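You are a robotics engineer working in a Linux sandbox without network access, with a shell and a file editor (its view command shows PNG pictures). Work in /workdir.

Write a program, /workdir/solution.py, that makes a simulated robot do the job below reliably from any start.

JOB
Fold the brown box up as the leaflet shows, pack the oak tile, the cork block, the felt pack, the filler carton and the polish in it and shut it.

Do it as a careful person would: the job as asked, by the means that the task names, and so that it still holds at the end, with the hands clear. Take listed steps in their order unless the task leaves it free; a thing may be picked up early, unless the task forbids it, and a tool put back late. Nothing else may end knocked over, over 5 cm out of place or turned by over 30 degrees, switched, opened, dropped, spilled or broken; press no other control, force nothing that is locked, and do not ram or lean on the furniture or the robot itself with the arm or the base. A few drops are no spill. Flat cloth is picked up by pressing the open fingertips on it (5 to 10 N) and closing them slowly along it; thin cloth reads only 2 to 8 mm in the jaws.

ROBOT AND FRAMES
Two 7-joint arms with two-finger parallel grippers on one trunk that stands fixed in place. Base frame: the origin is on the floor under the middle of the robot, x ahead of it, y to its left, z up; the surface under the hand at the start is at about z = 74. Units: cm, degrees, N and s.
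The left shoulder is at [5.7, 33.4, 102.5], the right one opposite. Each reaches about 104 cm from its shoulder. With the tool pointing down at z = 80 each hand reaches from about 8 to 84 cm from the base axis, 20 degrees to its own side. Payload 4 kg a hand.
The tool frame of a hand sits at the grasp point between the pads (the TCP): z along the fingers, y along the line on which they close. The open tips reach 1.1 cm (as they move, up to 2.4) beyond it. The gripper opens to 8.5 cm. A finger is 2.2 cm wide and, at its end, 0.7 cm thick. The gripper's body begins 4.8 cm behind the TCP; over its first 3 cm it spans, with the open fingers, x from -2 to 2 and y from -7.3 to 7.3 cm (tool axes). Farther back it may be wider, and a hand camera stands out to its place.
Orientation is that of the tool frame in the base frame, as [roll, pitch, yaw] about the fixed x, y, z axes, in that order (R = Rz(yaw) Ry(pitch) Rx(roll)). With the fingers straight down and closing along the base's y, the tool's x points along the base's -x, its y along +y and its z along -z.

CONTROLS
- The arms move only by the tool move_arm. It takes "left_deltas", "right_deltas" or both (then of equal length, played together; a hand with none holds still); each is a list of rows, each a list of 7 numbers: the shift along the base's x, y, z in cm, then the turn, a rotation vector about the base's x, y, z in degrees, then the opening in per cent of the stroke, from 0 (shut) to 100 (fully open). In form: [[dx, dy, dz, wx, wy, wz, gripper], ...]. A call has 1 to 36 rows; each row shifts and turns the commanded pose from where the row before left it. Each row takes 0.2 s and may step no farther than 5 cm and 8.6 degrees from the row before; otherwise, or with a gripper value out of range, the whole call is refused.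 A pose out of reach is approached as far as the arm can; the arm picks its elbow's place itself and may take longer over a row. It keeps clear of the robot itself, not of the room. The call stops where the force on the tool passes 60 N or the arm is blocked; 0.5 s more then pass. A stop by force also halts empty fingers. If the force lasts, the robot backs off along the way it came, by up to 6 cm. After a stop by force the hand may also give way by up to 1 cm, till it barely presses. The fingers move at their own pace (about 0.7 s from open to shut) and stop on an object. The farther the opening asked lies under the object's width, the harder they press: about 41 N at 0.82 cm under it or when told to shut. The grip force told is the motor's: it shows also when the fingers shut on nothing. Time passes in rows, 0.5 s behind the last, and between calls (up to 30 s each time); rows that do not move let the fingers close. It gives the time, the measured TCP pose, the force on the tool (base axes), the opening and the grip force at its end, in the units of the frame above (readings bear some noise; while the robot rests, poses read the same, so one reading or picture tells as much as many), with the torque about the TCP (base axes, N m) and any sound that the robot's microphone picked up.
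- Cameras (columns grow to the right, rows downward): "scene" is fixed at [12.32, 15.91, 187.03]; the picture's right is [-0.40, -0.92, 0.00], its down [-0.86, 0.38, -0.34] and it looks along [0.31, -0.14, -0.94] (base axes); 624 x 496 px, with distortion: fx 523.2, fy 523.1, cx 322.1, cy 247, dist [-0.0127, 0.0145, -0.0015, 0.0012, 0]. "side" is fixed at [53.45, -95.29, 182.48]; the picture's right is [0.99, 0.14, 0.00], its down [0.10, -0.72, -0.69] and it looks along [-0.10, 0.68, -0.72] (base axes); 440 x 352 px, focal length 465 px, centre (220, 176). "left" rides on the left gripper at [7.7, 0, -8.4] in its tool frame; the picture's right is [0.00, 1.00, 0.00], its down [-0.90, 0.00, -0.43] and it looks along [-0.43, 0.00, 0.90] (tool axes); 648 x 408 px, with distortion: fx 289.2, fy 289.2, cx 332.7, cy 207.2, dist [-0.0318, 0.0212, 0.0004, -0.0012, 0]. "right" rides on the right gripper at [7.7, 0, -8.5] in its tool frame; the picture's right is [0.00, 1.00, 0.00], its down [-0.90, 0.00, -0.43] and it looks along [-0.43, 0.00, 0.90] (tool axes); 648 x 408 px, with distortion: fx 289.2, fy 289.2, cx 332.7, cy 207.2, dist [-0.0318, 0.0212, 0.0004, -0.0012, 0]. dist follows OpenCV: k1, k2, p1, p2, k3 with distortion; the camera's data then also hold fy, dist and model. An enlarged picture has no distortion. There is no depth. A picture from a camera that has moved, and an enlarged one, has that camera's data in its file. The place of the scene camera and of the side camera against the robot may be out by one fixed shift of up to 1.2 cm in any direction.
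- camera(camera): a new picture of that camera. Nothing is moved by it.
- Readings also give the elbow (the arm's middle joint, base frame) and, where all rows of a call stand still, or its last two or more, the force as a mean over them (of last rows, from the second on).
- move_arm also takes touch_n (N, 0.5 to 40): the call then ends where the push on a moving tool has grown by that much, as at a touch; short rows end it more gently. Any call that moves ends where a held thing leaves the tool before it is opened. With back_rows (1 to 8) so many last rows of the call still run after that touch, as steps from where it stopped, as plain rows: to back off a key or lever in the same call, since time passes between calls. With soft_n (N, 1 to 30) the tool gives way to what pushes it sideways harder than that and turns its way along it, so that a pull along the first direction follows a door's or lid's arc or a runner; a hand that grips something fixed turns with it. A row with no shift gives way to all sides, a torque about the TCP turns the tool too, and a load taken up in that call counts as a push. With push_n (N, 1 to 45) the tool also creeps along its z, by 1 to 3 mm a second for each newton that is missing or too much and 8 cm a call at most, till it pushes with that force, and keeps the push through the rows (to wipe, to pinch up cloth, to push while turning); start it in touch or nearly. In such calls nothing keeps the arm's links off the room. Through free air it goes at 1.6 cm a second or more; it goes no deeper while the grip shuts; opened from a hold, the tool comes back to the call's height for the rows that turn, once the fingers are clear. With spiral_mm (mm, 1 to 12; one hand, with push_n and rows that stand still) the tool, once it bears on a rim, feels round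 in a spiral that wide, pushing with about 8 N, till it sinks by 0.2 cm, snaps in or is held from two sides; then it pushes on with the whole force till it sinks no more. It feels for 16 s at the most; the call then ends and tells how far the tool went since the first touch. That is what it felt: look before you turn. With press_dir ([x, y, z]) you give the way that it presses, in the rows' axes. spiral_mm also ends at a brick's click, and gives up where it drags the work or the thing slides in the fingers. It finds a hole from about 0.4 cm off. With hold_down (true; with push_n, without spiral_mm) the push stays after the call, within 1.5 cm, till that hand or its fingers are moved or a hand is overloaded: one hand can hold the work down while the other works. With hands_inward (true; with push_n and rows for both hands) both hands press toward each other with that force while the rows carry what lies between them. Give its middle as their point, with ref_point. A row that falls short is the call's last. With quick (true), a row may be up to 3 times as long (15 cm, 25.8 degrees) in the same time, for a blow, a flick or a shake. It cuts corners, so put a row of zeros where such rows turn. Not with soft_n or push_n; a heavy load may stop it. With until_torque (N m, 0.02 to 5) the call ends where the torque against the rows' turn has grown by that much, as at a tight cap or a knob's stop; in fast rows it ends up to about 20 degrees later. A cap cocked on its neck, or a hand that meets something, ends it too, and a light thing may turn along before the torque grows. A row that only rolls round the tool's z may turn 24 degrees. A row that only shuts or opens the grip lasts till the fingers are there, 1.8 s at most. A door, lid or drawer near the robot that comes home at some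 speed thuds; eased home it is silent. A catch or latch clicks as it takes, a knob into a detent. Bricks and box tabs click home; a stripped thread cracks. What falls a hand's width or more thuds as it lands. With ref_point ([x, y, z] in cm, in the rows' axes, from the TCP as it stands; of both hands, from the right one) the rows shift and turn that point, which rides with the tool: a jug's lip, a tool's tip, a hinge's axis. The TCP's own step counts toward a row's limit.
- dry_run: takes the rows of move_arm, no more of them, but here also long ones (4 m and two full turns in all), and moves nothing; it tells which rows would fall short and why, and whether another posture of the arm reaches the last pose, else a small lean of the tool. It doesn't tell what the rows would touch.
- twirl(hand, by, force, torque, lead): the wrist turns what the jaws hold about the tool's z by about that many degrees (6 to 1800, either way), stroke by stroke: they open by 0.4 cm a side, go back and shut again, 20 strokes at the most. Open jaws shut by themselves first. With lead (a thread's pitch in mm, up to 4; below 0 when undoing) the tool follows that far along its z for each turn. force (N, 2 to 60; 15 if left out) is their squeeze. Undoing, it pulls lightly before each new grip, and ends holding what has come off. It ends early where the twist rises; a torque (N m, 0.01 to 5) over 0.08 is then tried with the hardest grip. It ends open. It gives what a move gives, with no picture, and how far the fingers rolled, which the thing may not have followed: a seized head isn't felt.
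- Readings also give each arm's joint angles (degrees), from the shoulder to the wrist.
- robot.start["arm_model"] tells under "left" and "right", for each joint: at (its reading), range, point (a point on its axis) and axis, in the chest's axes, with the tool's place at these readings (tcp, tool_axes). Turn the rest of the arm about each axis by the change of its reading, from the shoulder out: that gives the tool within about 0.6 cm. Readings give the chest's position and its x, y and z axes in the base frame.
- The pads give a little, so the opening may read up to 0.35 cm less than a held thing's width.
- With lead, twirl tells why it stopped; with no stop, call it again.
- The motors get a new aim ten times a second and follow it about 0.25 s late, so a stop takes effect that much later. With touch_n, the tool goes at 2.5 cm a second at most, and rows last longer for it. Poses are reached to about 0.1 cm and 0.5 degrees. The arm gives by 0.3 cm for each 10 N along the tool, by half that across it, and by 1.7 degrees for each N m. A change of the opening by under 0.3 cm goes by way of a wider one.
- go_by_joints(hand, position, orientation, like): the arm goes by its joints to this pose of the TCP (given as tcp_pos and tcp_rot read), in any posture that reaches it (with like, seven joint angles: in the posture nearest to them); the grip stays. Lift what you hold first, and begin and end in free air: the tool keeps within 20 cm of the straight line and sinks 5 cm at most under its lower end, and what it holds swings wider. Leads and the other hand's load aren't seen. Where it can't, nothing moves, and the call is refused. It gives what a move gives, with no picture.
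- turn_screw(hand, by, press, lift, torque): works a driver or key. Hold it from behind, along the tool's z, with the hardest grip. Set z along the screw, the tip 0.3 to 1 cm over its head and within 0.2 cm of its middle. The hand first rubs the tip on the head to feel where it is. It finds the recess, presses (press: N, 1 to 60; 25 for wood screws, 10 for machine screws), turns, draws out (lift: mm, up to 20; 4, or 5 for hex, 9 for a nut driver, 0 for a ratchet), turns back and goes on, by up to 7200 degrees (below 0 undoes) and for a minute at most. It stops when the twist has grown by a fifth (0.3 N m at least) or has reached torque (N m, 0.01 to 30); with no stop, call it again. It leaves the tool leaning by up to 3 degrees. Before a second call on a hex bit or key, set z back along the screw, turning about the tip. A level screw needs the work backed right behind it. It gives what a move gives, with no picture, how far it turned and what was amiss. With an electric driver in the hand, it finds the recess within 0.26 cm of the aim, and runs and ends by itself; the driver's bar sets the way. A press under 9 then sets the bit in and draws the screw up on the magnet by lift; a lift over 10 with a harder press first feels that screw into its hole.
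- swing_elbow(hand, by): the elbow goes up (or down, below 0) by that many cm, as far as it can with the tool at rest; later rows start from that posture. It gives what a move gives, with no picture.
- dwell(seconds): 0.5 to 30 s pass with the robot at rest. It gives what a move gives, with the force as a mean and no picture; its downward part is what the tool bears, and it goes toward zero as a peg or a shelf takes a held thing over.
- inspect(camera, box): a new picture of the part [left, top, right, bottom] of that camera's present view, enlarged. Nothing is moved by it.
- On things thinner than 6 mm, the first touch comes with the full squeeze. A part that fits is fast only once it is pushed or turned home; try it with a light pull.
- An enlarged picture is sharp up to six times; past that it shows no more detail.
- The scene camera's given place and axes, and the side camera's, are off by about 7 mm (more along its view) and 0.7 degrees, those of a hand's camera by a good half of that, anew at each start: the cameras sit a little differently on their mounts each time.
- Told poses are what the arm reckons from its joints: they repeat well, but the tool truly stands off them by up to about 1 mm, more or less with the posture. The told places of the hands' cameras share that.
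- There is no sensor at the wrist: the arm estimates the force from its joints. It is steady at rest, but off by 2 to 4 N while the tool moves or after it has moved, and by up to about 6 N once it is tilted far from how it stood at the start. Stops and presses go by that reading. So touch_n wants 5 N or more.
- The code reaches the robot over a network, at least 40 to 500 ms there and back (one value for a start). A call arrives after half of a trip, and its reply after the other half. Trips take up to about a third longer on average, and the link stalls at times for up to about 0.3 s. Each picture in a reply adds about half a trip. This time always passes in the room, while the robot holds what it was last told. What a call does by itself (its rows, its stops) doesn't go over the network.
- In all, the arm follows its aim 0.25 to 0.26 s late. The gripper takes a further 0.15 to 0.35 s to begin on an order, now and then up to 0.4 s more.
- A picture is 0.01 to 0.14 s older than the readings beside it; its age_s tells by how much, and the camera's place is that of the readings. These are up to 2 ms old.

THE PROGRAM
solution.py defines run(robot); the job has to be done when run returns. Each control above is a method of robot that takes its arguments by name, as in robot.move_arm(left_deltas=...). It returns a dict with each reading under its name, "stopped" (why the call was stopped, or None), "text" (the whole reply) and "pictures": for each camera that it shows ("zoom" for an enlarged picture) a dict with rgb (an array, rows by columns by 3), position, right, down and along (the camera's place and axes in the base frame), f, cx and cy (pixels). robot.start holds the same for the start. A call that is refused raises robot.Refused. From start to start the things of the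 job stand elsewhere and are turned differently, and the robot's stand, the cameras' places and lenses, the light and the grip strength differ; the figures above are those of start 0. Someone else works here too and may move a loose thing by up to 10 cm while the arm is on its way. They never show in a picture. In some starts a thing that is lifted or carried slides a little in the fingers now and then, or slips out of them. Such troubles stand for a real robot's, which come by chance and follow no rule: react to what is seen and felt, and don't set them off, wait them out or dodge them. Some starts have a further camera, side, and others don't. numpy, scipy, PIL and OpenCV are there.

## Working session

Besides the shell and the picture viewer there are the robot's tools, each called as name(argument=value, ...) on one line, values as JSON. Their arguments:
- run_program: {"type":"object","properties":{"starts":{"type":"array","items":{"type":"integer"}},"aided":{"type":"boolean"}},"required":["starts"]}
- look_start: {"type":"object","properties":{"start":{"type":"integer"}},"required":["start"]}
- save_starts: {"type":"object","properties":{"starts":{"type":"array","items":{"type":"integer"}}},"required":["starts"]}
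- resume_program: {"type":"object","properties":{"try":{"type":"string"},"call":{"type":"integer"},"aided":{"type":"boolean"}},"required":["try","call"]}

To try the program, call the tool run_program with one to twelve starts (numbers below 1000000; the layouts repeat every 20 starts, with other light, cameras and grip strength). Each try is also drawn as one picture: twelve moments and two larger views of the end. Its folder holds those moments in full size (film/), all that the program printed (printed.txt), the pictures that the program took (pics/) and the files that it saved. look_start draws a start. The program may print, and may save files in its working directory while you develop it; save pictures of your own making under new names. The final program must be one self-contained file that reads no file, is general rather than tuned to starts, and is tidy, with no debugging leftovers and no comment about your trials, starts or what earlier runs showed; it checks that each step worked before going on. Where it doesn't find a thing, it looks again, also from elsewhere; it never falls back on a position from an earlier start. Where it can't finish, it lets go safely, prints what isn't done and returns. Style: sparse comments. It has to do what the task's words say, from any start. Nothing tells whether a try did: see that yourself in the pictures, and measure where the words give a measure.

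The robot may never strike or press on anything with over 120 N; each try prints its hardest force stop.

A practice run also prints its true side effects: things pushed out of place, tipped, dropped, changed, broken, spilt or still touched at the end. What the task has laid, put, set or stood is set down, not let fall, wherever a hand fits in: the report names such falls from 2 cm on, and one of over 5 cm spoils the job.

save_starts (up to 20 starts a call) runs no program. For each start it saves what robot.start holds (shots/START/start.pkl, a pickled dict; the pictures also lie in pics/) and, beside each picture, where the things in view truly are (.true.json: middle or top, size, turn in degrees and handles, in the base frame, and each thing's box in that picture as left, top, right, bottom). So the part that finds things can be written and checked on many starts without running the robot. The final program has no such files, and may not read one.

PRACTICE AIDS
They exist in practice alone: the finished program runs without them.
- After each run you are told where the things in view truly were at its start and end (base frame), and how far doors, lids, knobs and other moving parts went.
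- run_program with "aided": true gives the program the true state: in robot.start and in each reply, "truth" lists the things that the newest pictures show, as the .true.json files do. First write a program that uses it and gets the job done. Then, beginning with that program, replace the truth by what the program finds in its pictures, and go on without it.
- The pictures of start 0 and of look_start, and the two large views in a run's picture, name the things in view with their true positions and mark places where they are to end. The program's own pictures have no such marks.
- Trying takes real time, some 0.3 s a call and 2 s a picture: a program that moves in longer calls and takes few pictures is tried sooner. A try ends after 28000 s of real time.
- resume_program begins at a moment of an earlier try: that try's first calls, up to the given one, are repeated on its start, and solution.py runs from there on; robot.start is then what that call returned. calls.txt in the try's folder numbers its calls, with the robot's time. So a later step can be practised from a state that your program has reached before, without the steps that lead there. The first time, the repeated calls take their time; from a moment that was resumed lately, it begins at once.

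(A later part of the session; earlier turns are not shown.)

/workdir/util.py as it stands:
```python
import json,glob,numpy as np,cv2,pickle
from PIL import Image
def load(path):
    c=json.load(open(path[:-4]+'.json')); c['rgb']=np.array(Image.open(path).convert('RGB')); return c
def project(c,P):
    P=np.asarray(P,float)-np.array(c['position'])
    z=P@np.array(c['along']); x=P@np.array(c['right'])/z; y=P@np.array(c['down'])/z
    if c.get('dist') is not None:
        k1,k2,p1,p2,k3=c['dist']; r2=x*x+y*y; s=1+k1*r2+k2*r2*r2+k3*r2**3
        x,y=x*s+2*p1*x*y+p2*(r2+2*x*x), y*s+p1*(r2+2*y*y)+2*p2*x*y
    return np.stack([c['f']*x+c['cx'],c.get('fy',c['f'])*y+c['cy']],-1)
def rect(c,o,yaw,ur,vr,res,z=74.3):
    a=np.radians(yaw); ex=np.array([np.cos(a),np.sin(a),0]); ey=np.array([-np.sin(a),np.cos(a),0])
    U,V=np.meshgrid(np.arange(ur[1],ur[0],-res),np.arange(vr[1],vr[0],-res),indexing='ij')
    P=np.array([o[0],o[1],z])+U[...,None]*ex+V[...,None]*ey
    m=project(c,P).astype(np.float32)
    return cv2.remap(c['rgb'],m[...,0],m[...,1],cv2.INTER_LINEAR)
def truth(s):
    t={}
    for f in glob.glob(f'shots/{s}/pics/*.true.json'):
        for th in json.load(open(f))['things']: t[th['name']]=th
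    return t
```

View /workdir/runs/078_start113/film.png

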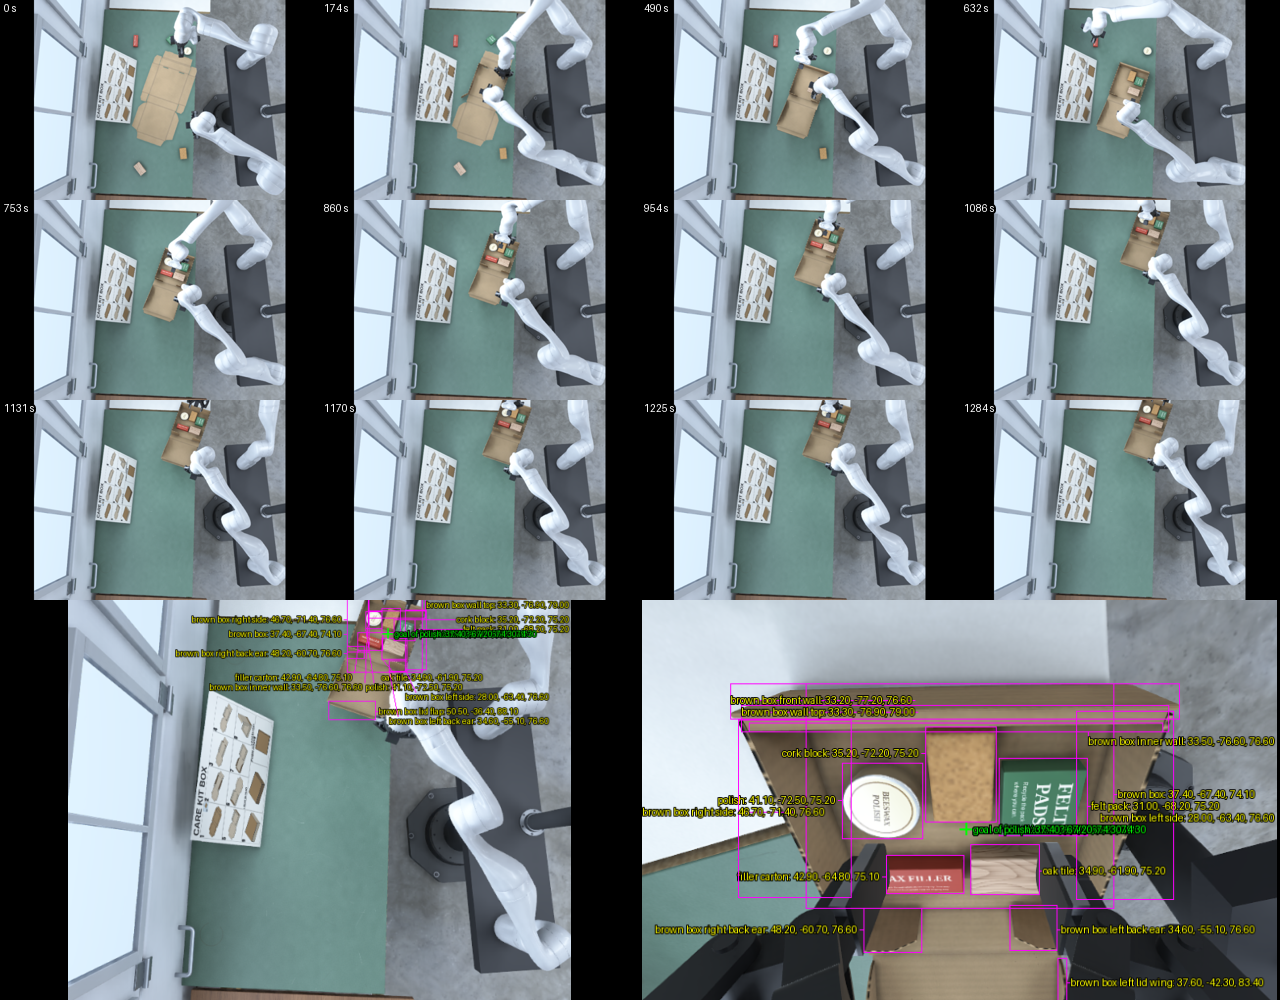

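```bash
cd /workdir && python3 - <<'E'
L=[l.split() for l in open('runs/078_start113/calls.txt')]
out=[]
for i,l in enumerate(L):
    if l[-1]=='camera' and (i+1==len(L) or L[i+1][-1]!='camera'): out.append(f'{l[0]}({l[1]})')
print(' '.join(out)); print(len(L))
E
head -3 runs/078_start113/calls.txt; cat my/off.py; cat dev.py
```

```text
7(17.1) 13(49.2) 27(76.2) 32(85.0) 47(111.5) 52(124.1) 61(143.8) 67(157.7) 76(177.9) 82(188.2) 91(209.5) 97(219.7) 106(239.3) 111(245.7) 119(257.8) 129(277.8) 134(287.0) 154(315.7) 160(325.3) 172(350.6) 177(356.2) 189(383.3) 196(398.9) 207(418.0) 214(428.2) 226(455.5) 232(466.9) 243(490.9) 252(502.2) 258(508.1) 264(518.1) 275(536.9) 284(548.0) 291(560.4) 300(575.1) 309(585.7) 314(596.8) 324(611.4) 333(622.7) 338(633.1) 346(642.8) 351(650.0) 362(671.3) 371(683.9) 377(694.4) 387(713.6) 396(726.4) 401(735.0) 409(745.8) 414(754.3) 420(760.7) 429(770.9) 434(777.0) 439(796.0) 447(813.4) 452(827.7) 459(842.8) 468(861.3) 473(867.3) 478(887.1) 486(906.3) 491(921.6) 497(936.5) 506(955.2) 511(961.4) 516(980.8) 524(999.4) 531(1020.7) 537(1036.3) 546(1054.3) 553(1067.4) 558(1087.1) 566(1103.5) 571(1117.2) 580(1131.8) 585(1137.3) 590(1155.3) 598(1171.0) 603(1183.1) 612(1199.2) 617(1205.2) 622(1226.1) 630(1244.0) 637(1267.1)
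642
1 10.7 s move_arm
2 13.1 s go_by_joints
3 16.1 s go_by_joints
import sys,glob; sys.path.insert(0,'.')
exec(open('geo.py').read()+open('vis.py').read())
from util import load,pickle
import looks
def panel(n): return n[10:].replace('left', 'near').replace('right', 'far').replace('lid wing', 'wing').replace('lid flap', 'flap').replace('side wall', 'side')
def all_looks(run):
    d=sorted(glob.glob(f'runs/{run}*'))[-1]
    return {n:(pickle.loads(s),pickle.loads(t)) for n,s,t in pickle.load(open(d+'/looks.pkl','rb'))}
def views(run,n,S): return [View(f.split('_')[-1][:-4],load(f),S['offsets']) for f in looks.look(run,n)][-len(S['offsets']):]
def tbends(T): return {panel(n):x['now'] for n,x in T.items() if 'now' in x}
def tpose(T): b=T['brown box']; return np.array(b['centre'][:2]+[b['yaw']])
def stepcalls(run):
    d=sorted(glob.glob(f'runs/{run}*'))[-1]
    return {int(l.split()[1]):int(l.split('#')[1].split()[0]) for l in open(d+'/log.txt') if l.startswith('==')}


# ---- development harness ----
import pickle, base64, traceback, time, sys
def fmt(x):
    if isinstance(x, np.ndarray) and x.shape == (3, 3):
        w = rotvec_between(UP, -x[:, 2]); return f"A({bearing((turn(-w) @ x)[:, 0]):.0f};{w[1]:.0f},{-w[0]:.0f})"
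    if isinstance(x, np.ndarray): return str(np.round(x, 1).tolist()).replace(' ', '').replace('.0,', ',').replace('.0]', ']')
    if isinstance(x, (tuple, list)): return '(' + ' '.join(map(fmt, x)) + ')'
    if isinstance(x, float): return f'{x:.1f}'
    return str(x)
def panel(n):
    n = n[10:].replace('left', 'near').replace('right', 'far').replace('lid wing', 'wing').replace('lid flap', 'flap').replace('side wall', 'side')
    return n
def abbr(n): return {'far wing': 'Fw', 'near wing': 'Nw', 'flap': 'flap', 'lid': 'lid'}.get(n) or ''.join(w[0] for w in n.replace('near', 'N').replace('far', 'F').split())
LINES = []
def log(s, loud=False):
    LINES.append(s)
    if loud or LOUD: print(s)
LOUD = False
class Spy:
    def __init__(self, robot):
        self.robot, self.start, self.Refused = robot, robot.start, robot.Refused
        self.n = CALL0; self.truth = {x['name']: x for x in robot.start.get('truth', [])}; self.g = None; self.shown = {}
    def __getattr__(self, name):
        f = getattr(self.robot, name)
        def call(**kw):
            self.n += 1
            r = f(**kw)
            self.truth.update({x['name']: x for x in r.get('truth', [])})
            for k, v in r.items():
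                if 'out of reach' in k: log(f'SHORT #{self.n} {k[:5]} {v} {r[k.split()[0].split("_")[0] + "_joint angles"]}', True)
                if k == 'heard': log(f'SOUND #{self.n} {v}')
            if r.get('stopped'): log(f'STOP #{self.n} ' + r['stopped'][:150])
            return r
        return call
def true_pose(g):
    b = g.robot.truth['brown box']; return np.array(b['centre'][:2] + [b['yaw']])
def true_thing(g, n):
    b = g.robot.truth[n]; return np.array(b['centre'][:2] + [b['yaw'] + 90 * (n == 'oak tile')])
def say(g, tag, hands):
    s = f" #{g.robot.n} t{g.last['time_s']:.0f} {tag} "
    for h in hands:
        s += f"{h[0]}:{fmt(g.tip(h))} F{fmt(np.round(g.force(h)))} " + (f"w{g.last[h + '_width']:.2f}/{g.last[h + '_gripper_force']:.0f} " if g.last[h + '_width'] > .1 else '')
    for n, x in g.robot.truth.items():
        if n == 'brown box':
            v = np.append(g.to_box(x['centre'])[:2], [x['yaw'] - g.pose[2], x['tilt']])
            if np.abs(v - g.robot.shown.get(n, 9)).max() > .15: s += f"box{fmt(v)} "; g.robot.shown[n] = v
        if 'now' in x and n.startswith('brown') and abs(x['now'] - g.robot.shown.get(n, 0)) > 1.5:
            s += f"{abbr(panel(n))}={x['now']:.0f} "; g.robot.shown[n] = x['now']
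    log(s)
def patch(cls, name):
    def deco(f):
        old = getattr(cls, name); setattr(cls, name, lambda self, *a, **k: f(self, partial(old, self), *a, **k))
    return deco
SLOW = []
@patch(Rig, 'move')
def _(g, old, ways, step=3.0, rest=0, **o):
    tag = sys._getframe(2).f_code.co_name; n = max(map(len, ways.values()))
    try:
        if (tag, n) not in SLOW: return old(ways, step, rest, **o)
        for i in range(n):
            old({h: [w[min(i, len(w) - 1)]] for h, w in ways.items()}, step, rest if i == n - 1 else 0, **o); say(g, f' s{i}', ways)
    finally: say(g, tag, ways)
@patch(Rig, 'set_elbow')
def _(g, old, hand, swivel):
    if abs(g.swivel(hand) - swivel) > 12: log(f' elbow {hand} {g.swivel(hand):.0f}->{swivel} q{fmt(g.reading(hand, "joint angles").round())}')
    old(hand, swivel)
@patch(Bench, 'plan')
def _(g, old, *a):
    r = old(*a)
    log(' plan ' + ' + '.join(f'{c.hand[0]} c{c.cost:.0f} {fmt(c.poses[0][0])}{fmt(c.poses[0][1])} sw{c.swivel} r{min(c.room, 9):.1f}' for c in r) + f' gap{gap(r[0].spheres, r[1].spheres):.1f}')
    return r
def seen(g, tag):
    T = g.robot.truth; s = f' {tag} #{g.robot.n} '
    if 'brown box' in T:
        s += 'err' + fmt(g.pose - true_pose(g)); now = {panel(n): x['now'] for n, x in T.items() if 'now' in x}
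        s += ''.join(f' {abbr(n)}={b:.0f}/{now[n]:.0f}' for n, b in g.bends.items() if n in now and abs(b - now[n]) > 3)
        for n, t in g.things.items():
            if n in T:
                e = t.pose - true_thing(g, n); e[2] = wrap(e[2], 90 if n == 'felt pack' else 180) * (n != TIN)
                if n in g.astray: s += f" {n[:3]}@{fmt(g.to_box(T[n]['centre']))}t{T[n]['tilt']}e{fmt(placed(propped(t.size[2] / 2 * UP[None], t.lie), t.pose)[0] - T[n]['centre'])}y{e[2]:.0f}{fmt(t.lie)}h{t.size[2]}"
                elif np.abs(e / [.45, .45, 4]).max() > 1: s += f' {n[:3]}{fmt(e)}'
    else: s += fmt(g.pose) + ''.join(f' {abbr(n)}={b:.0f}' for n, b in g.bends.items() if b) + ''.join(f' {n[:3]}{fmt(g.to_box(t.pose)[:2])}' for n, t in g.things.items())
    log(s + ''.join(f' no-{n[:3]}' for n in g.things if n not in g.in_sight))
@patch(Bench, 'look')
def _(g, old, *a, **k):
    r = old(*a, **k); seen(g, 'MOVED' if r else 'look'); return r
SAVED = {}
LOOKS = []
@patch(Bench, 'take_views')
def _(g, old):
    old(); LOOKS.append((g.robot.n, state(g), pickle.dumps(g.robot.truth)))
@patch(Job, 'slid')
def _(g, old, name, size, work):
    r = old(name, size, work); t = g.robot.truth.get(name)
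    log(f' slid {fmt(r)}' + (f" true {fmt(g.to_box(t['centre']) - at_height(SLOTS[name], CARD + SIZES[name][2] / 2) - g.tip(work.hand) + work.poses[3][0])} tilt {t['tilt']}" if t else ''))
    return r
def state(g): return pickle.dumps({k: ({n: tuple(t) for n, t in v.items()} if k == 'things' else v) for k, v in g.__dict__.items() if k not in ('robot', 'last', 'arm', 'views', 'former_views', 'chosen', 'failed')})
def run(robot):
    spy = Spy(robot); g = Job(spy)
    if STATE:
        g.__dict__.update(pickle.loads(base64.b64decode(STATE))); g.things = {n: Thing(*t) for n, t in g.things.items()}
    steps = list({'find the box': g.survey, **g.steps()}.items())
    try:
        for k, (title, step) in list(enumerate(steps))[FIRST:LAST + 1]:
            SAVED[k] = (spy.n, state(g)); log(f'== {k} {title} #{spy.n} t{g.last.get("time_s", 0):.0f}')
            if not g.attempt(title, step): log('FAILED ' + title, True); break
            if k == 0: seen(g, 'survey'); log(' offsets ' + ' '.join(c + fmt(o) for c, o in g.offsets.items()))
        else:
            SAVED[k + 1] = (spy.n, state(g)); log(f'DONE #{spy.n} t{g.last["time_s"]:.0f} cpu{time.process_time():.0f}', True)
    except Exception as e:
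        log(traceback.format_exc()); log(f'CRASH {e!r} line {traceback.extract_tb(e.__traceback__)[-1].lineno}', True)
    finally:
        pickle.dump(SAVED, open('saved.pkl', 'wb')); pickle.dump(LOOKS, open('looks.pkl', 'wb')); open('log.txt', 'w').write('\n'.join(LINES) + '\n')
@patch(Bench, 'let_go')
def _(g, old):
    log(f'TROUBLE #{g.robot.n} {sys.exc_info()[1]}'); old()
_lb = locate_bend
def locate_bend(views, pose, bends, name):
    r = _lb(views, pose, bends, name)
    if bends[name] == 15: log(f' LIFT {r}')
    return r
```

```bash
cd /workdir && python3 looks.py 078_start113 3 0.62 252:scene,left,right 258:scene,left,right 264:scene,left,right 275:scene,left,right 284:scene,left,right && cp my/m.png my/m1.png && python3 looks.py 078_start113 3 0.62 396:scene,left,right 401:scene,left,right 409:scene,left,right 414:scene,left,right 420:scene,left,right; grep -n "SLOTS\|SIZES" geo.py vis.py | head
```

```text
geo.py:175:SIZES = {'oak tile': (7.5, 4.4, 1.8), 'cork block': (6.8, 4.2, 1.9), 'felt pack': (5.4, 5.4, 1.8),
geo.py:177:SLOTS = {'oak tile': (-4.4, 4.1, 0), 'cork block': (0.0, -3.4, 90), 'felt pack': (-5.55, -3.2, 0),
vis.py:241:    worth = np.repeat([[1, -1], [0.8, 0]], len(skin) // 2, 0) / np.prod(SIZES[name][:2])
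```

View /workdir/my/m1.png

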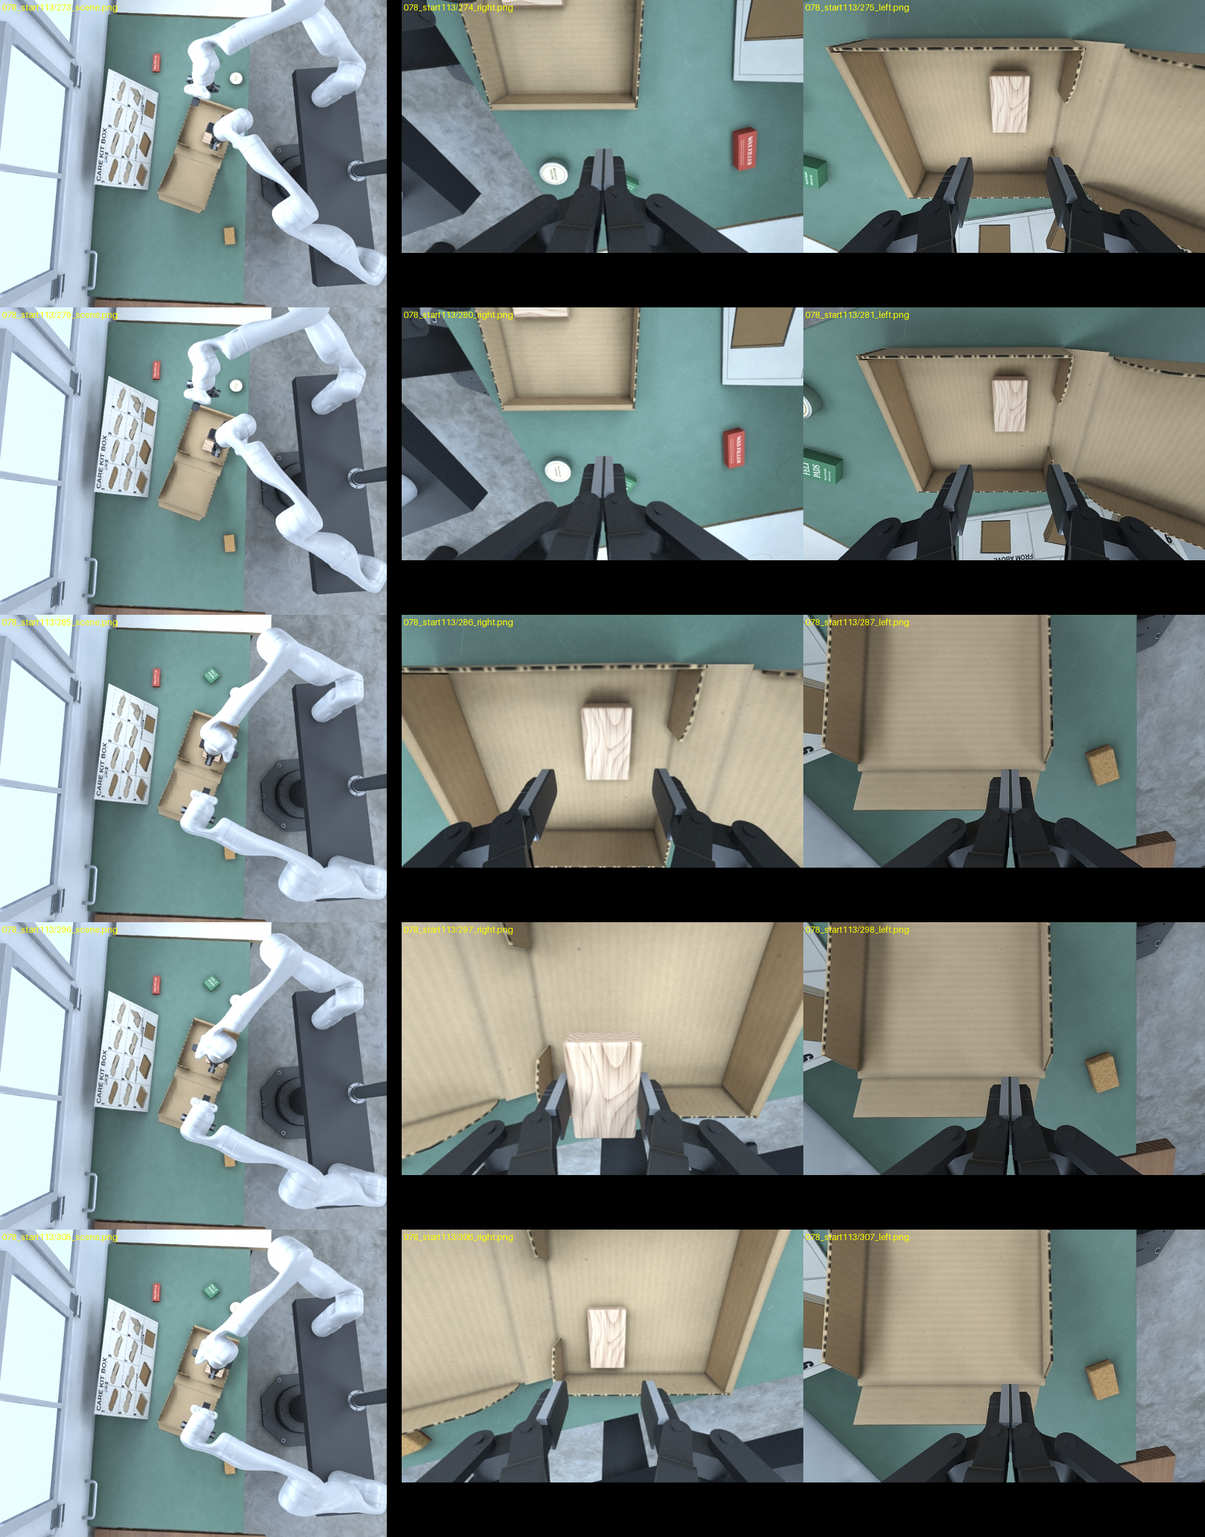

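View /workdir/my/m.png

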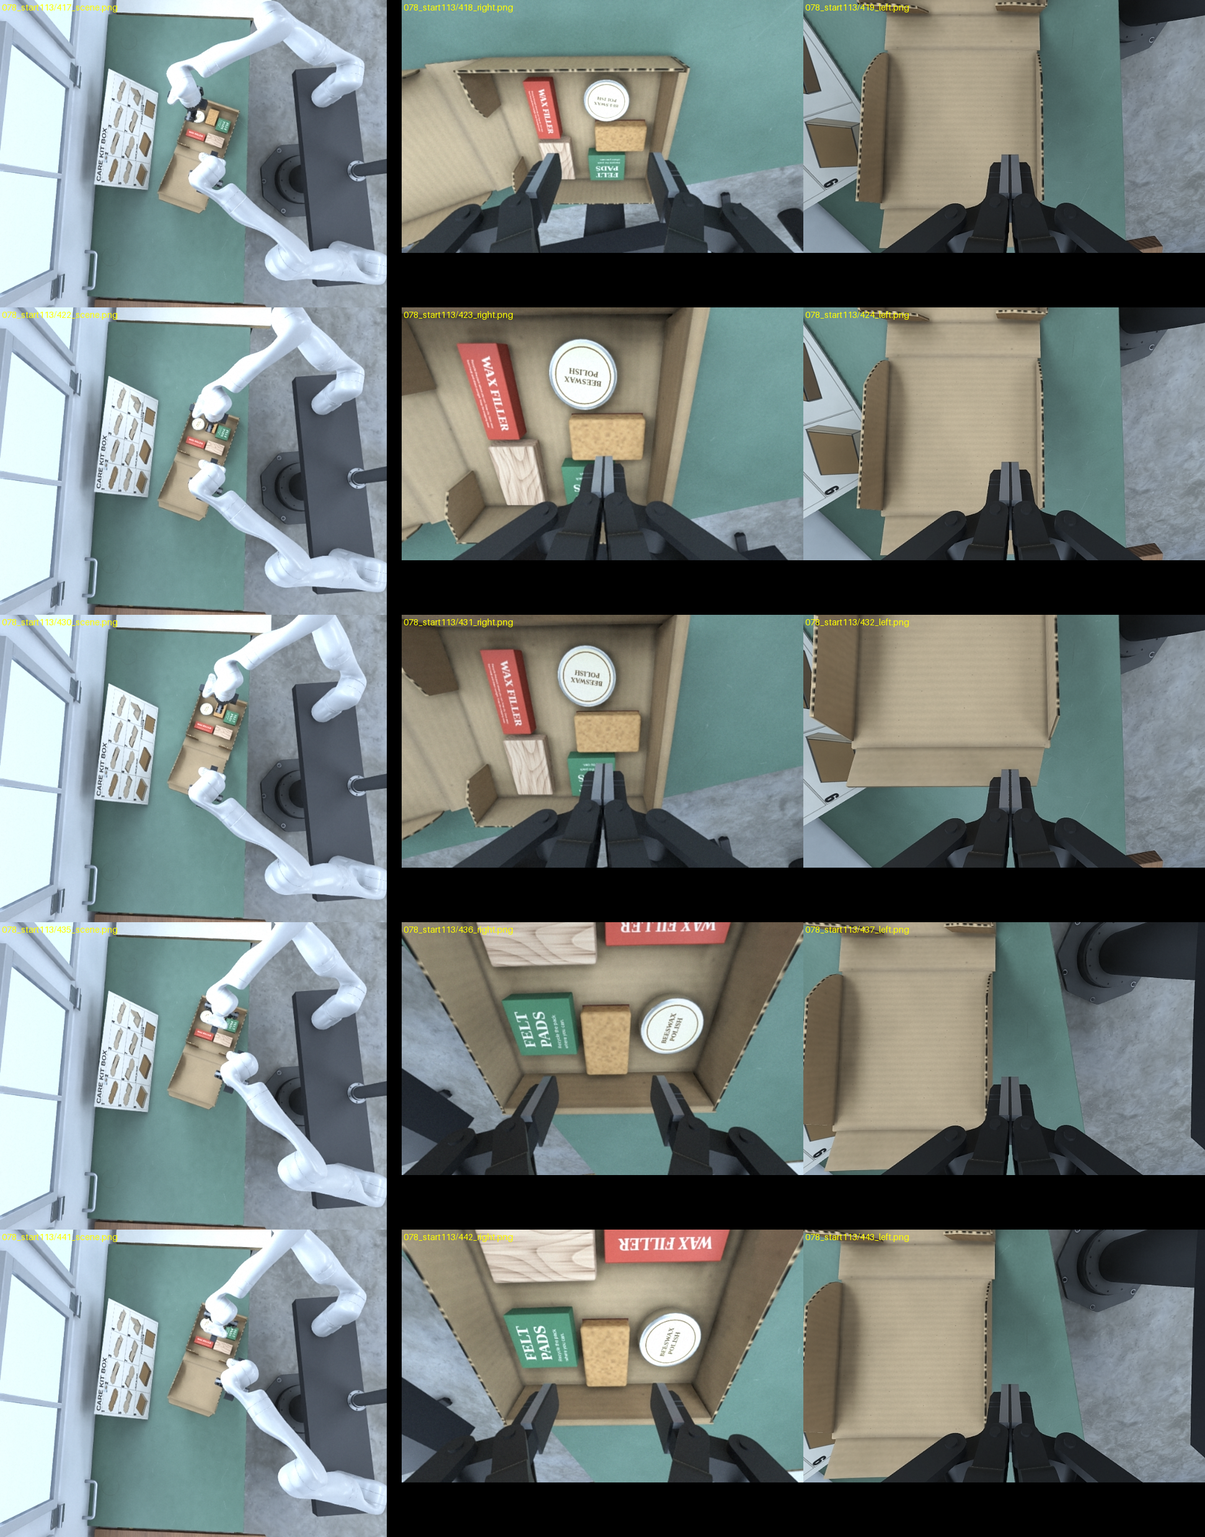

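```bash
cd /workdir && cat vis.py; sed -n 170,215p geo.py; cat mk.py
```

```text
# Tints run between two ends, as print or shade mixes in. The cork block's underside is dark red.
TINTS = [('oak tile', (-0.02, 0.11, 0.2), (0.0, 0.08, -0.05)),
         ('cork block', (0.09, -0.15, 0.05), (0.11, -0.18, -0.2)),
         ('cork block', (0.41, 0.11, -0.6), (0.37, 0.05, -0.85)),
         ('felt pack', (-0.58, -0.04, -0.25), (-0.28, 0.11, 0.22)),
         ('filler carton', (0.65, 0.09, -0.65), (0.2, 0.15, 0.0)),
         ('polish', (-0.11, 0.14, 0.45), (-0.07, 0.03, 0.1)),
         ('card', (0.0, 0.0, 0.1), (0.03, -0.05, -1.2)),
         ('table', (-0.36, 0.14, -0.1), (-0.34, 0.08, -1.2)),
         ('metal', (-0.15, 0.24, 0.3), (-0.15, 0.24, -0.15)),
         ('grey', (-0.15, 0.23, -0.35), (-0.15, 0.2, -2.0))]
TO_TINT, BLACK = np.float32([[1, 0, 0], [-1, -1, 1], [0, 1, 0]]), 4
TINT_SPREAD = np.array([0.04, 0.035, 0.2], np.float32)
TABLE_TINT, GREY_TINT = np.array([-0.35, 0.13, -0.2]), np.array([-0.15, 0.22, 0.0])
CASTS = grid(np.linspace(-0.25, 0.25, 35), np.linspace(-0.06, 0.06, 9)) @ [[1, -1, 0], [1, 1, 0]]
PLAIN_CARD = np.array([0.1, -0.19, 5.1])
CAMERA_LEEWAY = np.array([0.7, 0.7, 1.5, 0.7, 0.7, 0.7])


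class View:
    """A picture. Its tint is log(R/G), log(B/G) and log G, each less that of the card."""

    def __init__(self, camera, picture, offsets):
        self.camera, self.offsets = camera, offsets
        self.position = np.array(picture['position'], float)
        self.axes = np.array([picture[key] for key in ('right', 'down', 'along')], float).T
        self.focal = np.array([picture['f'], picture.get('fy') or picture['f']])
        self.centre = np.array([picture['cx'], picture['cy']])
        self.lens = np.zeros(5) if picture.get('dist') is None else picture['dist']
        tint = np.log(cv2.GaussianBlur(np.asarray(picture['rgb'], np.float32), (0, 0), 0.7) + BLACK) @ TO_TINT
        self.card_tint = np.float32(tint_of_card(tint[::4, ::4][tint[::4, ::4, 2] > 4.2]))
        self.tint = tint - self.card_tint
        red, blue, light = cv2.split(self.tint)
        self.table = ((red < -0.25) & (light > -1.2)).astype(np.float32)
        self.card = ((red > -0.08) & (red < 0.3) & (blue < 0.06) & (light > -1.5)).astype(np.float32)
        self.white = ((np.abs(red + 0.12) < 0.07) & (blue > 0.1) & (light > -0.15)).astype(np.float32)

    @cached_property
    def likeness(self):
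        """For each of TINTS, how much each pixel looks like it rather than like the others, from 0 to 1."""
        nearness = {}
        for name, *ends in TINTS:
            clipped = np.minimum((ends + self.card_tint) @ np.linalg.inv(TO_TINT), np.log(255 + BLACK)) @ TO_TINT
            a, b = np.float32(clipped - self.card_tint) / TINT_SPREAD
            off = self.tint / TINT_SPREAD - a
            off -= np.clip(off @ (b - a) / max((b - a) @ (b - a), 0.01), 0, 1)[..., None] * (b - a)
            nearness[name] = nearness.get(name, 0) + np.exp(-2 * np.linalg.norm(off, axis=2))
        total = np.sort(list(nearness.values()), 0)[-2:].sum(0) + np.float32(0.001)
        return {name: np.minimum(1, 1.4 * near / total) for name, near in nearness.items()}

    def project(self, points, offset=None):
        offset = self.offsets[self.camera] if offset is None else offset
        seen = ((points - self.position) @ self.axes - offset[:3]) @ turn(offset[3:])
        x, y = np.moveaxis(np.clip(seen[..., :2] / np.maximum(seen[..., 2:], 0.5), -3, 3), -1, 0)
        k1, k2, p1, p2, k3 = self.lens
        r2 = np.minimum(x * x + y * y, 2.2)
        scale = 1 + r2 * (k1 + r2 * (k2 + r2 * k3))
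        bent = [x * scale + 2 * p1 * x * y + p2 * (r2 + 2 * x * x), y * scale + 2 * p2 * x * y + p1 * (r2 + 2 * y * y)]
        return np.stack(bent, -1) * self.focal + self.centre

    def read(self, image, points):
        return pick(image, self.project(points))

    def trust(self, pose):
        steepness = unit(self.position - at_height(pose, TABLE))[2]
        return np.interp(steepness, [0.3, 0.6, 0.9], [0.5, 0.85, 1]) * (1.15 if self.camera in HANDS else 0.9)

    def cover(self, bodies):
        """The pixels that convex bodies cover, each given by points on it."""
        mask = np.zeros(self.card.shape, np.uint8)
        for points in bodies:
            seen = (points - self.position) @ self.axes
            points = points[np.abs(seen[:, :2]).max(1) < 3 * seen[:, 2]]
            if len(points) > 2:
                cv2.fillConvexPoly(mask, cv2.convexHull(np.int32(8 * self.project(points))), 1, shift=3)
        return mask.astype(np.float32)

    def silhouette(self, pose, bends):
        return self.cover(placed(points, pose) for points in folded(SLABS, bends))

    def edges(self, pose, bends, span):
        """Finds where card gives way to table within span cm of the box's outline.

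        Gives the flat points, the pixels found for them, the normals in the picture and a weight (0 where none was found).
        """
        flat, points, tangents, normals = {}, [], [], []
        for name, (R, t) in frames(bends).items():
            p, n = RIMS[name]
            spin = turn(pose[2] * UP) @ R
            sight = (self.position - placed(p @ R.T + t, pose)) @ spin
            flat[name] = p - CARD / 2 * np.sign(sight[:, 2:] * (sight * n).sum(1, keepdims=True)) * UP
            points.append(placed(flat[name] @ R.T + t, pose))
            tangents.append(np.cross(n, UP) @ spin.T)
            normals.append(n @ spin.T)
        points = np.vstack(points)
        pixels = self.project(points)
        normal = (self.project(points + 0.1 * np.vstack(tangents)) - pixels)[:, ::-1] * [1, -1]
        normal *= np.sign((normal * (self.project(points + 0.1 * np.vstack(normals)) - pixels)).sum(1, keepdims=True))
        normal /= np.linalg.norm(normal, axis=1, keepdims=True) + 1e-9
        scale = self.focal[0] / np.maximum((points - self.position) @ self.axes[:, 2], 8)
        steps = np.arange(-30, 31)
        across = pixels[:, None] + steps[:, None] * normal[:, None]
        red = pick(self.tint[..., 0] + 0.17, across) - 0.17
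        card, table = pick(self.card, across) > 0.9, pick(self.table, across) > 0.9
        near = np.abs(steps[3:-3]) <= 1 + span * scale[:, None]
        fall = (red[:, 2:-4] - red[:, 4:-2]) * card[:, :-6] * table[:, 6:] * near
        best = fall.argmax(1)
        window = np.take_along_axis(red, best[:, None] + np.arange(7), 1)
        share = np.clip((window - window[:, -1:]) / np.maximum(window[:, :1] - window[:, -1:], 0.1), 0, 1)
        covered = pick(self.silhouette(pose, bends), pixels[:, None] + [[2], [4]] * normal[:, None]).max(1)
        found = (fall.max(1) > 0.06) & (covered < 0.5)
        return flat, pixels + (steps[best] - 0.8 + share.sum(1))[:, None] * normal, normal, found / (0.4 + 0.05 * scale)


def tint_of_card(tints):
    """The card's tint in a picture, by the colour cast under which table, card and grey together explain its tints best."""
    tree = cKDTree(tints[:, :2])
    counts = [tree.query_ball_point((PLAIN_CARD + CASTS + own)[:, :2], 0.035, return_length=True)
              for own in (TABLE_TINT, 0, GREY_TINT)]
    guess = PLAIN_CARD + CASTS[np.argmax([1.5, 1, 1] @ np.sqrt(counts) * (1 - 3 * dot(CASTS, CASTS)))]
    table, card = (some[np.abs(some - guess)[:, :2].max(1) < 0.07] for some in (tints - TABLE_TINT, tints))
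    sample = table if len(table) > min(800, len(card)) else card
    return np.median(sample, 0) if len(sample) else guess


def pick(image, pixels):
    flat = np.ascontiguousarray(pixels, np.float32).reshape(-1, pixels.shape[-2], 2)
    parts = [cv2.remap(image, flat[k:k + 30000], None, cv2.INTER_LINEAR) for k in range(0, len(flat), 30000)]
    return np.concatenate(parts).reshape(pixels.shape[:-1] + image.shape[2:])


def search(score, pose, span, step, finest=0.1):
    """The pose with the highest score within span of a pose, on ever finer grids."""
    span, step = np.array(span, float), np.array(step, float)
    while True:
        poses = pose + grid(*[np.arange(-round(a / b), round(a / b) + 1) * b for a, b in zip(span, step)])
        scores = np.concatenate([score(poses[k:k + 2000]) for k in range(0, len(poses), 2000)])
        pose = poses[scores.argmax()]
        if step[0] <= finest:
            return pose, scores.max()
        span, step = step, step / 3


def locate_box(views, pose, bends, span):
    """A coarse pose: the one at which the panels cover most card and least table."""
    points = np.vstack(folded({name: p - 0.5 * n for name, (p, n) in RIMS.items()}, bends))[::4]
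    images = [view.card - 2 * view.table for view in views]
    return search(lambda poses: sum(view.read(image, placed(points, poses)).mean(1) for view, image in zip(views, images)),
                  pose, span, (2.5, 2.5, 7.5), 0.3)[0]


def locate_bend(views, pose, bends, name):
    """A panel's coarse bend: the one, near to that expected, at which the box covers most card and least else."""
    middle = placed(folded(SLABS, bends)[list(PANELS).index(name)], pose).mean(0)
    weights = [(np.linalg.norm(middle - view.position) / view.focal[0]) ** 2 * (1 if view.camera in HANDS else 0.4)
               for view in views]
    images = [(view.card - view.table - 0.15) * np.float32(weight) for view, weight in zip(views, weights)]

    def area(bend):
        return sum((view.silhouette(pose, {**bends, name: bend}) * image).sum() for view, image in zip(views, images))
    least = -60.0 if name.endswith(' ear') else 0.0
    return max(np.arange(least, 115, 6), key=lambda bend: area(bend) - min(0.3 * abs(bend - bends[name]), 3))


def fit_box(views, pose, bends, fast=(), calibrate=False):
    """Fits the outline, and if asked the cameras' offsets. Gives the pose, the bends and the number of edge points."""
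    slack, bends = [name for name, bend in bends.items() if bend and name not in fast], dict(bends)
    offsets = views[0].offsets
    cameras = sorted({view.camera for view in views}) if calibrate else []
    prior = np.concatenate([pose, [bends[name] for name in slack], np.zeros(6 * len(cameras))])
    leeway = np.concatenate([[1, 1, 2], [4] * len(slack)] + [CAMERA_LEEWAY * (0.55 if c in HANDS else 1) for c in cameras])

    def unpack(x):
        bends.update(zip(slack, x[3:]))
        offsets.update(zip(cameras, x[3 + len(slack):].reshape(-1, 6).copy()))
        return x[:3]

    def misses(x):
        pose = unpack(x)
        where = frames(bends)
        parts = []
        for view, (flat, pixels, normal, weight) in zip(views, found):
            used = weight > 0
            points = np.vstack([flat[name] @ R.T + t for name, (R, t) in where.items()])[used]
            miss = dot(view.project(placed(points, pose)) - pixels[used], normal[used]) * weight[used]
            parts.append(0.4 * miss / (1 + miss ** 2) ** 0.3)
        return np.concatenate(parts + [(x - prior) / leeway])
    x = np.concatenate([prior[:3 + len(slack)]] + [offsets[c] for c in cameras])
    for span in (2.5, 1.2, 0.5, 0.25):
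        found = [view.edges(unpack(x), bends, span) for view in views]
        result = least_squares(misses, x, x_scale=leeway, max_nfev=8)
        x = result.x
    return unpack(x), bends, sum(np.count_nonzero(edge[3]) for edge in found)


def locate_leaflet(views, box_pose):
    """The leaflet's pose: white paper above its foot, bare table before the foot and beside it."""
    paper = LEAFLET[::5] * [0.94, 0.96, 0.94] + [0.3, 0, 0.5]
    foot, before = grid([0.4], np.linspace(-20.5, 20.5, 40), [0.65]), grid([-0.6], np.linspace(-21, 21, 40), [0])
    beside = grid(np.linspace(0, 0.4, 8), [-1, 1]) @ [[15.7, 0, 25.5], [0, 22.5, 0]]

    def score(poses):
        return sum(weight * view.read(view.white, placed(points, poses)).mean(1) for view in views
                   for weight, points in ((1, paper), (1, foot), (-1, before), (-0.5, beside)))
    return search(score, np.append(placed([[24, 0, 0]], box_pose)[0, :2], box_pose[2]), (12, 21, 30), (1, 3, 3), 0.2)[0]


def fitness(view, own, name, size, poses, lie, every=1):
    """How well a thing fits its own pixels at each of the poses, up to 1."""
    def read(image, outsets, down=0.0):
        return view.read(image, placed(propped(top_rim(name, size, *outsets)[::every] - down * UP, lie), poses))
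    table, ground = view.likeness['table'], view.likeness['table'] + view.likeness['card']
    inner = read(own, (-0.15, -0.45, -1.0)).mean(1) - read(table, [-1.0], size[2]).mean(1)
    spill = np.minimum(*[read(own, (0.15, 0.45), down) for down in (0, size[2])]).mean(1)
    free = np.maximum(*[read(ground, [1.2], down) for down in (0, size[2])]).mean(1)
    return (inner - spill) * np.minimum(1, 1.6 * free)


def locate_thing(view, own, name, size, pose, span, level):
    """The pose, at that level and within span cm of a pose, at which a thing fits best, and its fitness."""
    score, turns = partial(fitness, view, own, name, size, lie=level * UP), name != TIN
    found = search(partial(score, every=5), pose, (span, span, 90 * turns), (1.2, 1.2, 30), 1.2)[0]
    found = search(partial(score, every=2), found, (2.4, 2.4, 90 * turns), (0.6, 0.6, 10), 0.6)[0]
    found, best = search(score, found, (0.6, 0.6, 9 * turns), (0.2, 0.2, 3), 0.05)
    found[2] = pose[2] + wrap(found[2] - pose[2], 90 if size[0] == size[1] else 180)
    return found, best


def locate_fallen(sights, name, size, top, yaw, eye):
    """Fits a thing's level and tilt too, by a random search that starts along the line from an eye through its top.

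    Each sight is a view with its pixels of the thing and of the ground. Gives the pose, the lie and the area explained.
    """
    ring, shares = top_rim(name, size, 0), np.arange(0.1, 1, 0.2)
    outward = np.cross(np.roll(ring, -1, 0) - np.roll(ring, 1, 0), UP) / (2 * len(shares))
    skin = np.vstack([ring * [s, s, 1] for s in shares] + [ring * [1, 1, s] for s in shares])
    patches = np.vstack([s * np.outer(dot(ring, outward), UP) for s in shares] + [size[2] * outward] * len(shares))
    # A shaded side may look like the ground, so only the top loses by covering it.
    worth = np.repeat([[1, -1], [0.8, 0]], len(skin) // 2, 0) / np.prod(SIZES[name][:2])
    ranges = [np.linalg.norm(view.position - top) for view, _, _ in sights]
    images = [cv2.GaussianBlur(np.dstack(pixels), (0, 0), 0.28 * view.focal[0] / far)
              for (view, *pixels), far in zip(sights, ranges)]

    def score(tries):
        poses, lies = tries[:, :3], tries[:, 3:]
        points, ends = (placed(propped(p, lies), poses) for p in (skin, skin + patches))
        foot, tilt = propped(ring * [1, 1, 0], lies)[..., 2].min(1), np.linalg.norm(lies[:, :2], axis=1)
        total = -0.015 * foot - excess(0, foot) - 0.003 * tilt - 0.05 * excess(tilt, 35)
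        for (view, _, _), image, far in zip(sights, images, ranges):
            rays = view.position - points
            areas = excess(dot(ends - points, rays), 0) * far ** 2 / dot(rays, rays) ** 1.5
            total += excess(dot(areas, dot(view.read(image, points), worth)), 0) * (1 if view.camera in HANDS else 0.5)
        return total
    random, ray = np.random.default_rng(0), (eye - top) / (eye - top)[2]
    tries = random.normal([*top[:2], yaw, 0, 0, 0], [0.7, 0.7, 10 * (name != TIN), 15, 15, 0], (2000, 6))
    tries[:, 5] = random.exponential(2, len(tries))
    tries[:, :2] += np.outer(TABLE + tries[:, 5] + size[2] - top[2], ray[:2])
    for _ in range(12):
        best = tries[np.argsort(-score(tries))[:30]]
        tries = random.multivariate_normal(best.mean(0), 1.5 * np.cov(best.T), 300)
    return best[0, :3], best[0, 3:], score(best)[0]
def folded(parts, bends):
    return [parts[name] @ R.T + t for name, (R, t) in frames(bends).items()]


# The things to pack, in their order: length, width and height, and a place in the box (u, v, heading of the length).
SIZES = {'oak tile': (7.5, 4.4, 1.8), 'cork block': (6.8, 4.2, 1.9), 'felt pack': (5.4, 5.4, 1.8),
         'filler carton': (8.0, 3.0, 1.7), 'polish': (5.3, 5.3, 1.9)}
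SLOTS = {'oak tile': (-4.4, 4.1, 0), 'cork block': (0.0, -3.4, 90), 'felt pack': (-5.55, -3.2, 0),
         'filler carton': (4.2, 4.5, 0), 'polish': (5.55, -3.2, 0)}
TIN = 'polish'
LEAFLET = grid(np.linspace(0, 1, 14) ** 1.5, np.linspace(-1, 1, 44)) @ [[15.7, 0, 25.5], [0, 21.5, 0]]
CIRCLE = np.array([heading(a) for a in range(0, 360, 15)])
SQUARE = np.array([turn(a * UP) @ [1, s, 0] for a in (0, 90, 180, 270) for s in np.linspace(-0.85, 0.85, 6)])


def top_rim(name, size, *outsets):
    """Points round a thing's top face, that far outside its edge."""
    ring = CIRCLE if name == TIN else SQUARE
    return np.vstack([ring * (np.array(size) / 2 + outset) for outset in outsets]) + size[2] * UP
# usage: mk.py final | mk.py LAST [run-prefix FIRST]   (extra.py is appended if present)
import sys,glob,pickle,base64,os
src=''.join(open(f).read() for f in ('geo.py','vis.py','rig.py','plan.py','job.py'))
if sys.argv[1]!='final':
    state,n,first='',0,0
    if len(sys.argv)>2:
        run=sorted(glob.glob(f'runs/{sys.argv[2]}*'))[-1]; first=int(sys.argv[3])
        n,s=pickle.load(open(glob.glob(run+'/**/saved.pkl',recursive=True)[0],'rb'))[first]
        state=base64.b64encode(s).decode(); print('resume',run,n)
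    src+=f'\nSTATE={state!r}\nCALL0={n}\nFIRST={first}\nLAST={sys.argv[1]}\n'+open('dev.py').read()+(open('extra.py').read() if os.path.exists('extra.py') else '')
compile(src,'solution.py','exec'); open('solution.py','w').write(src)
```

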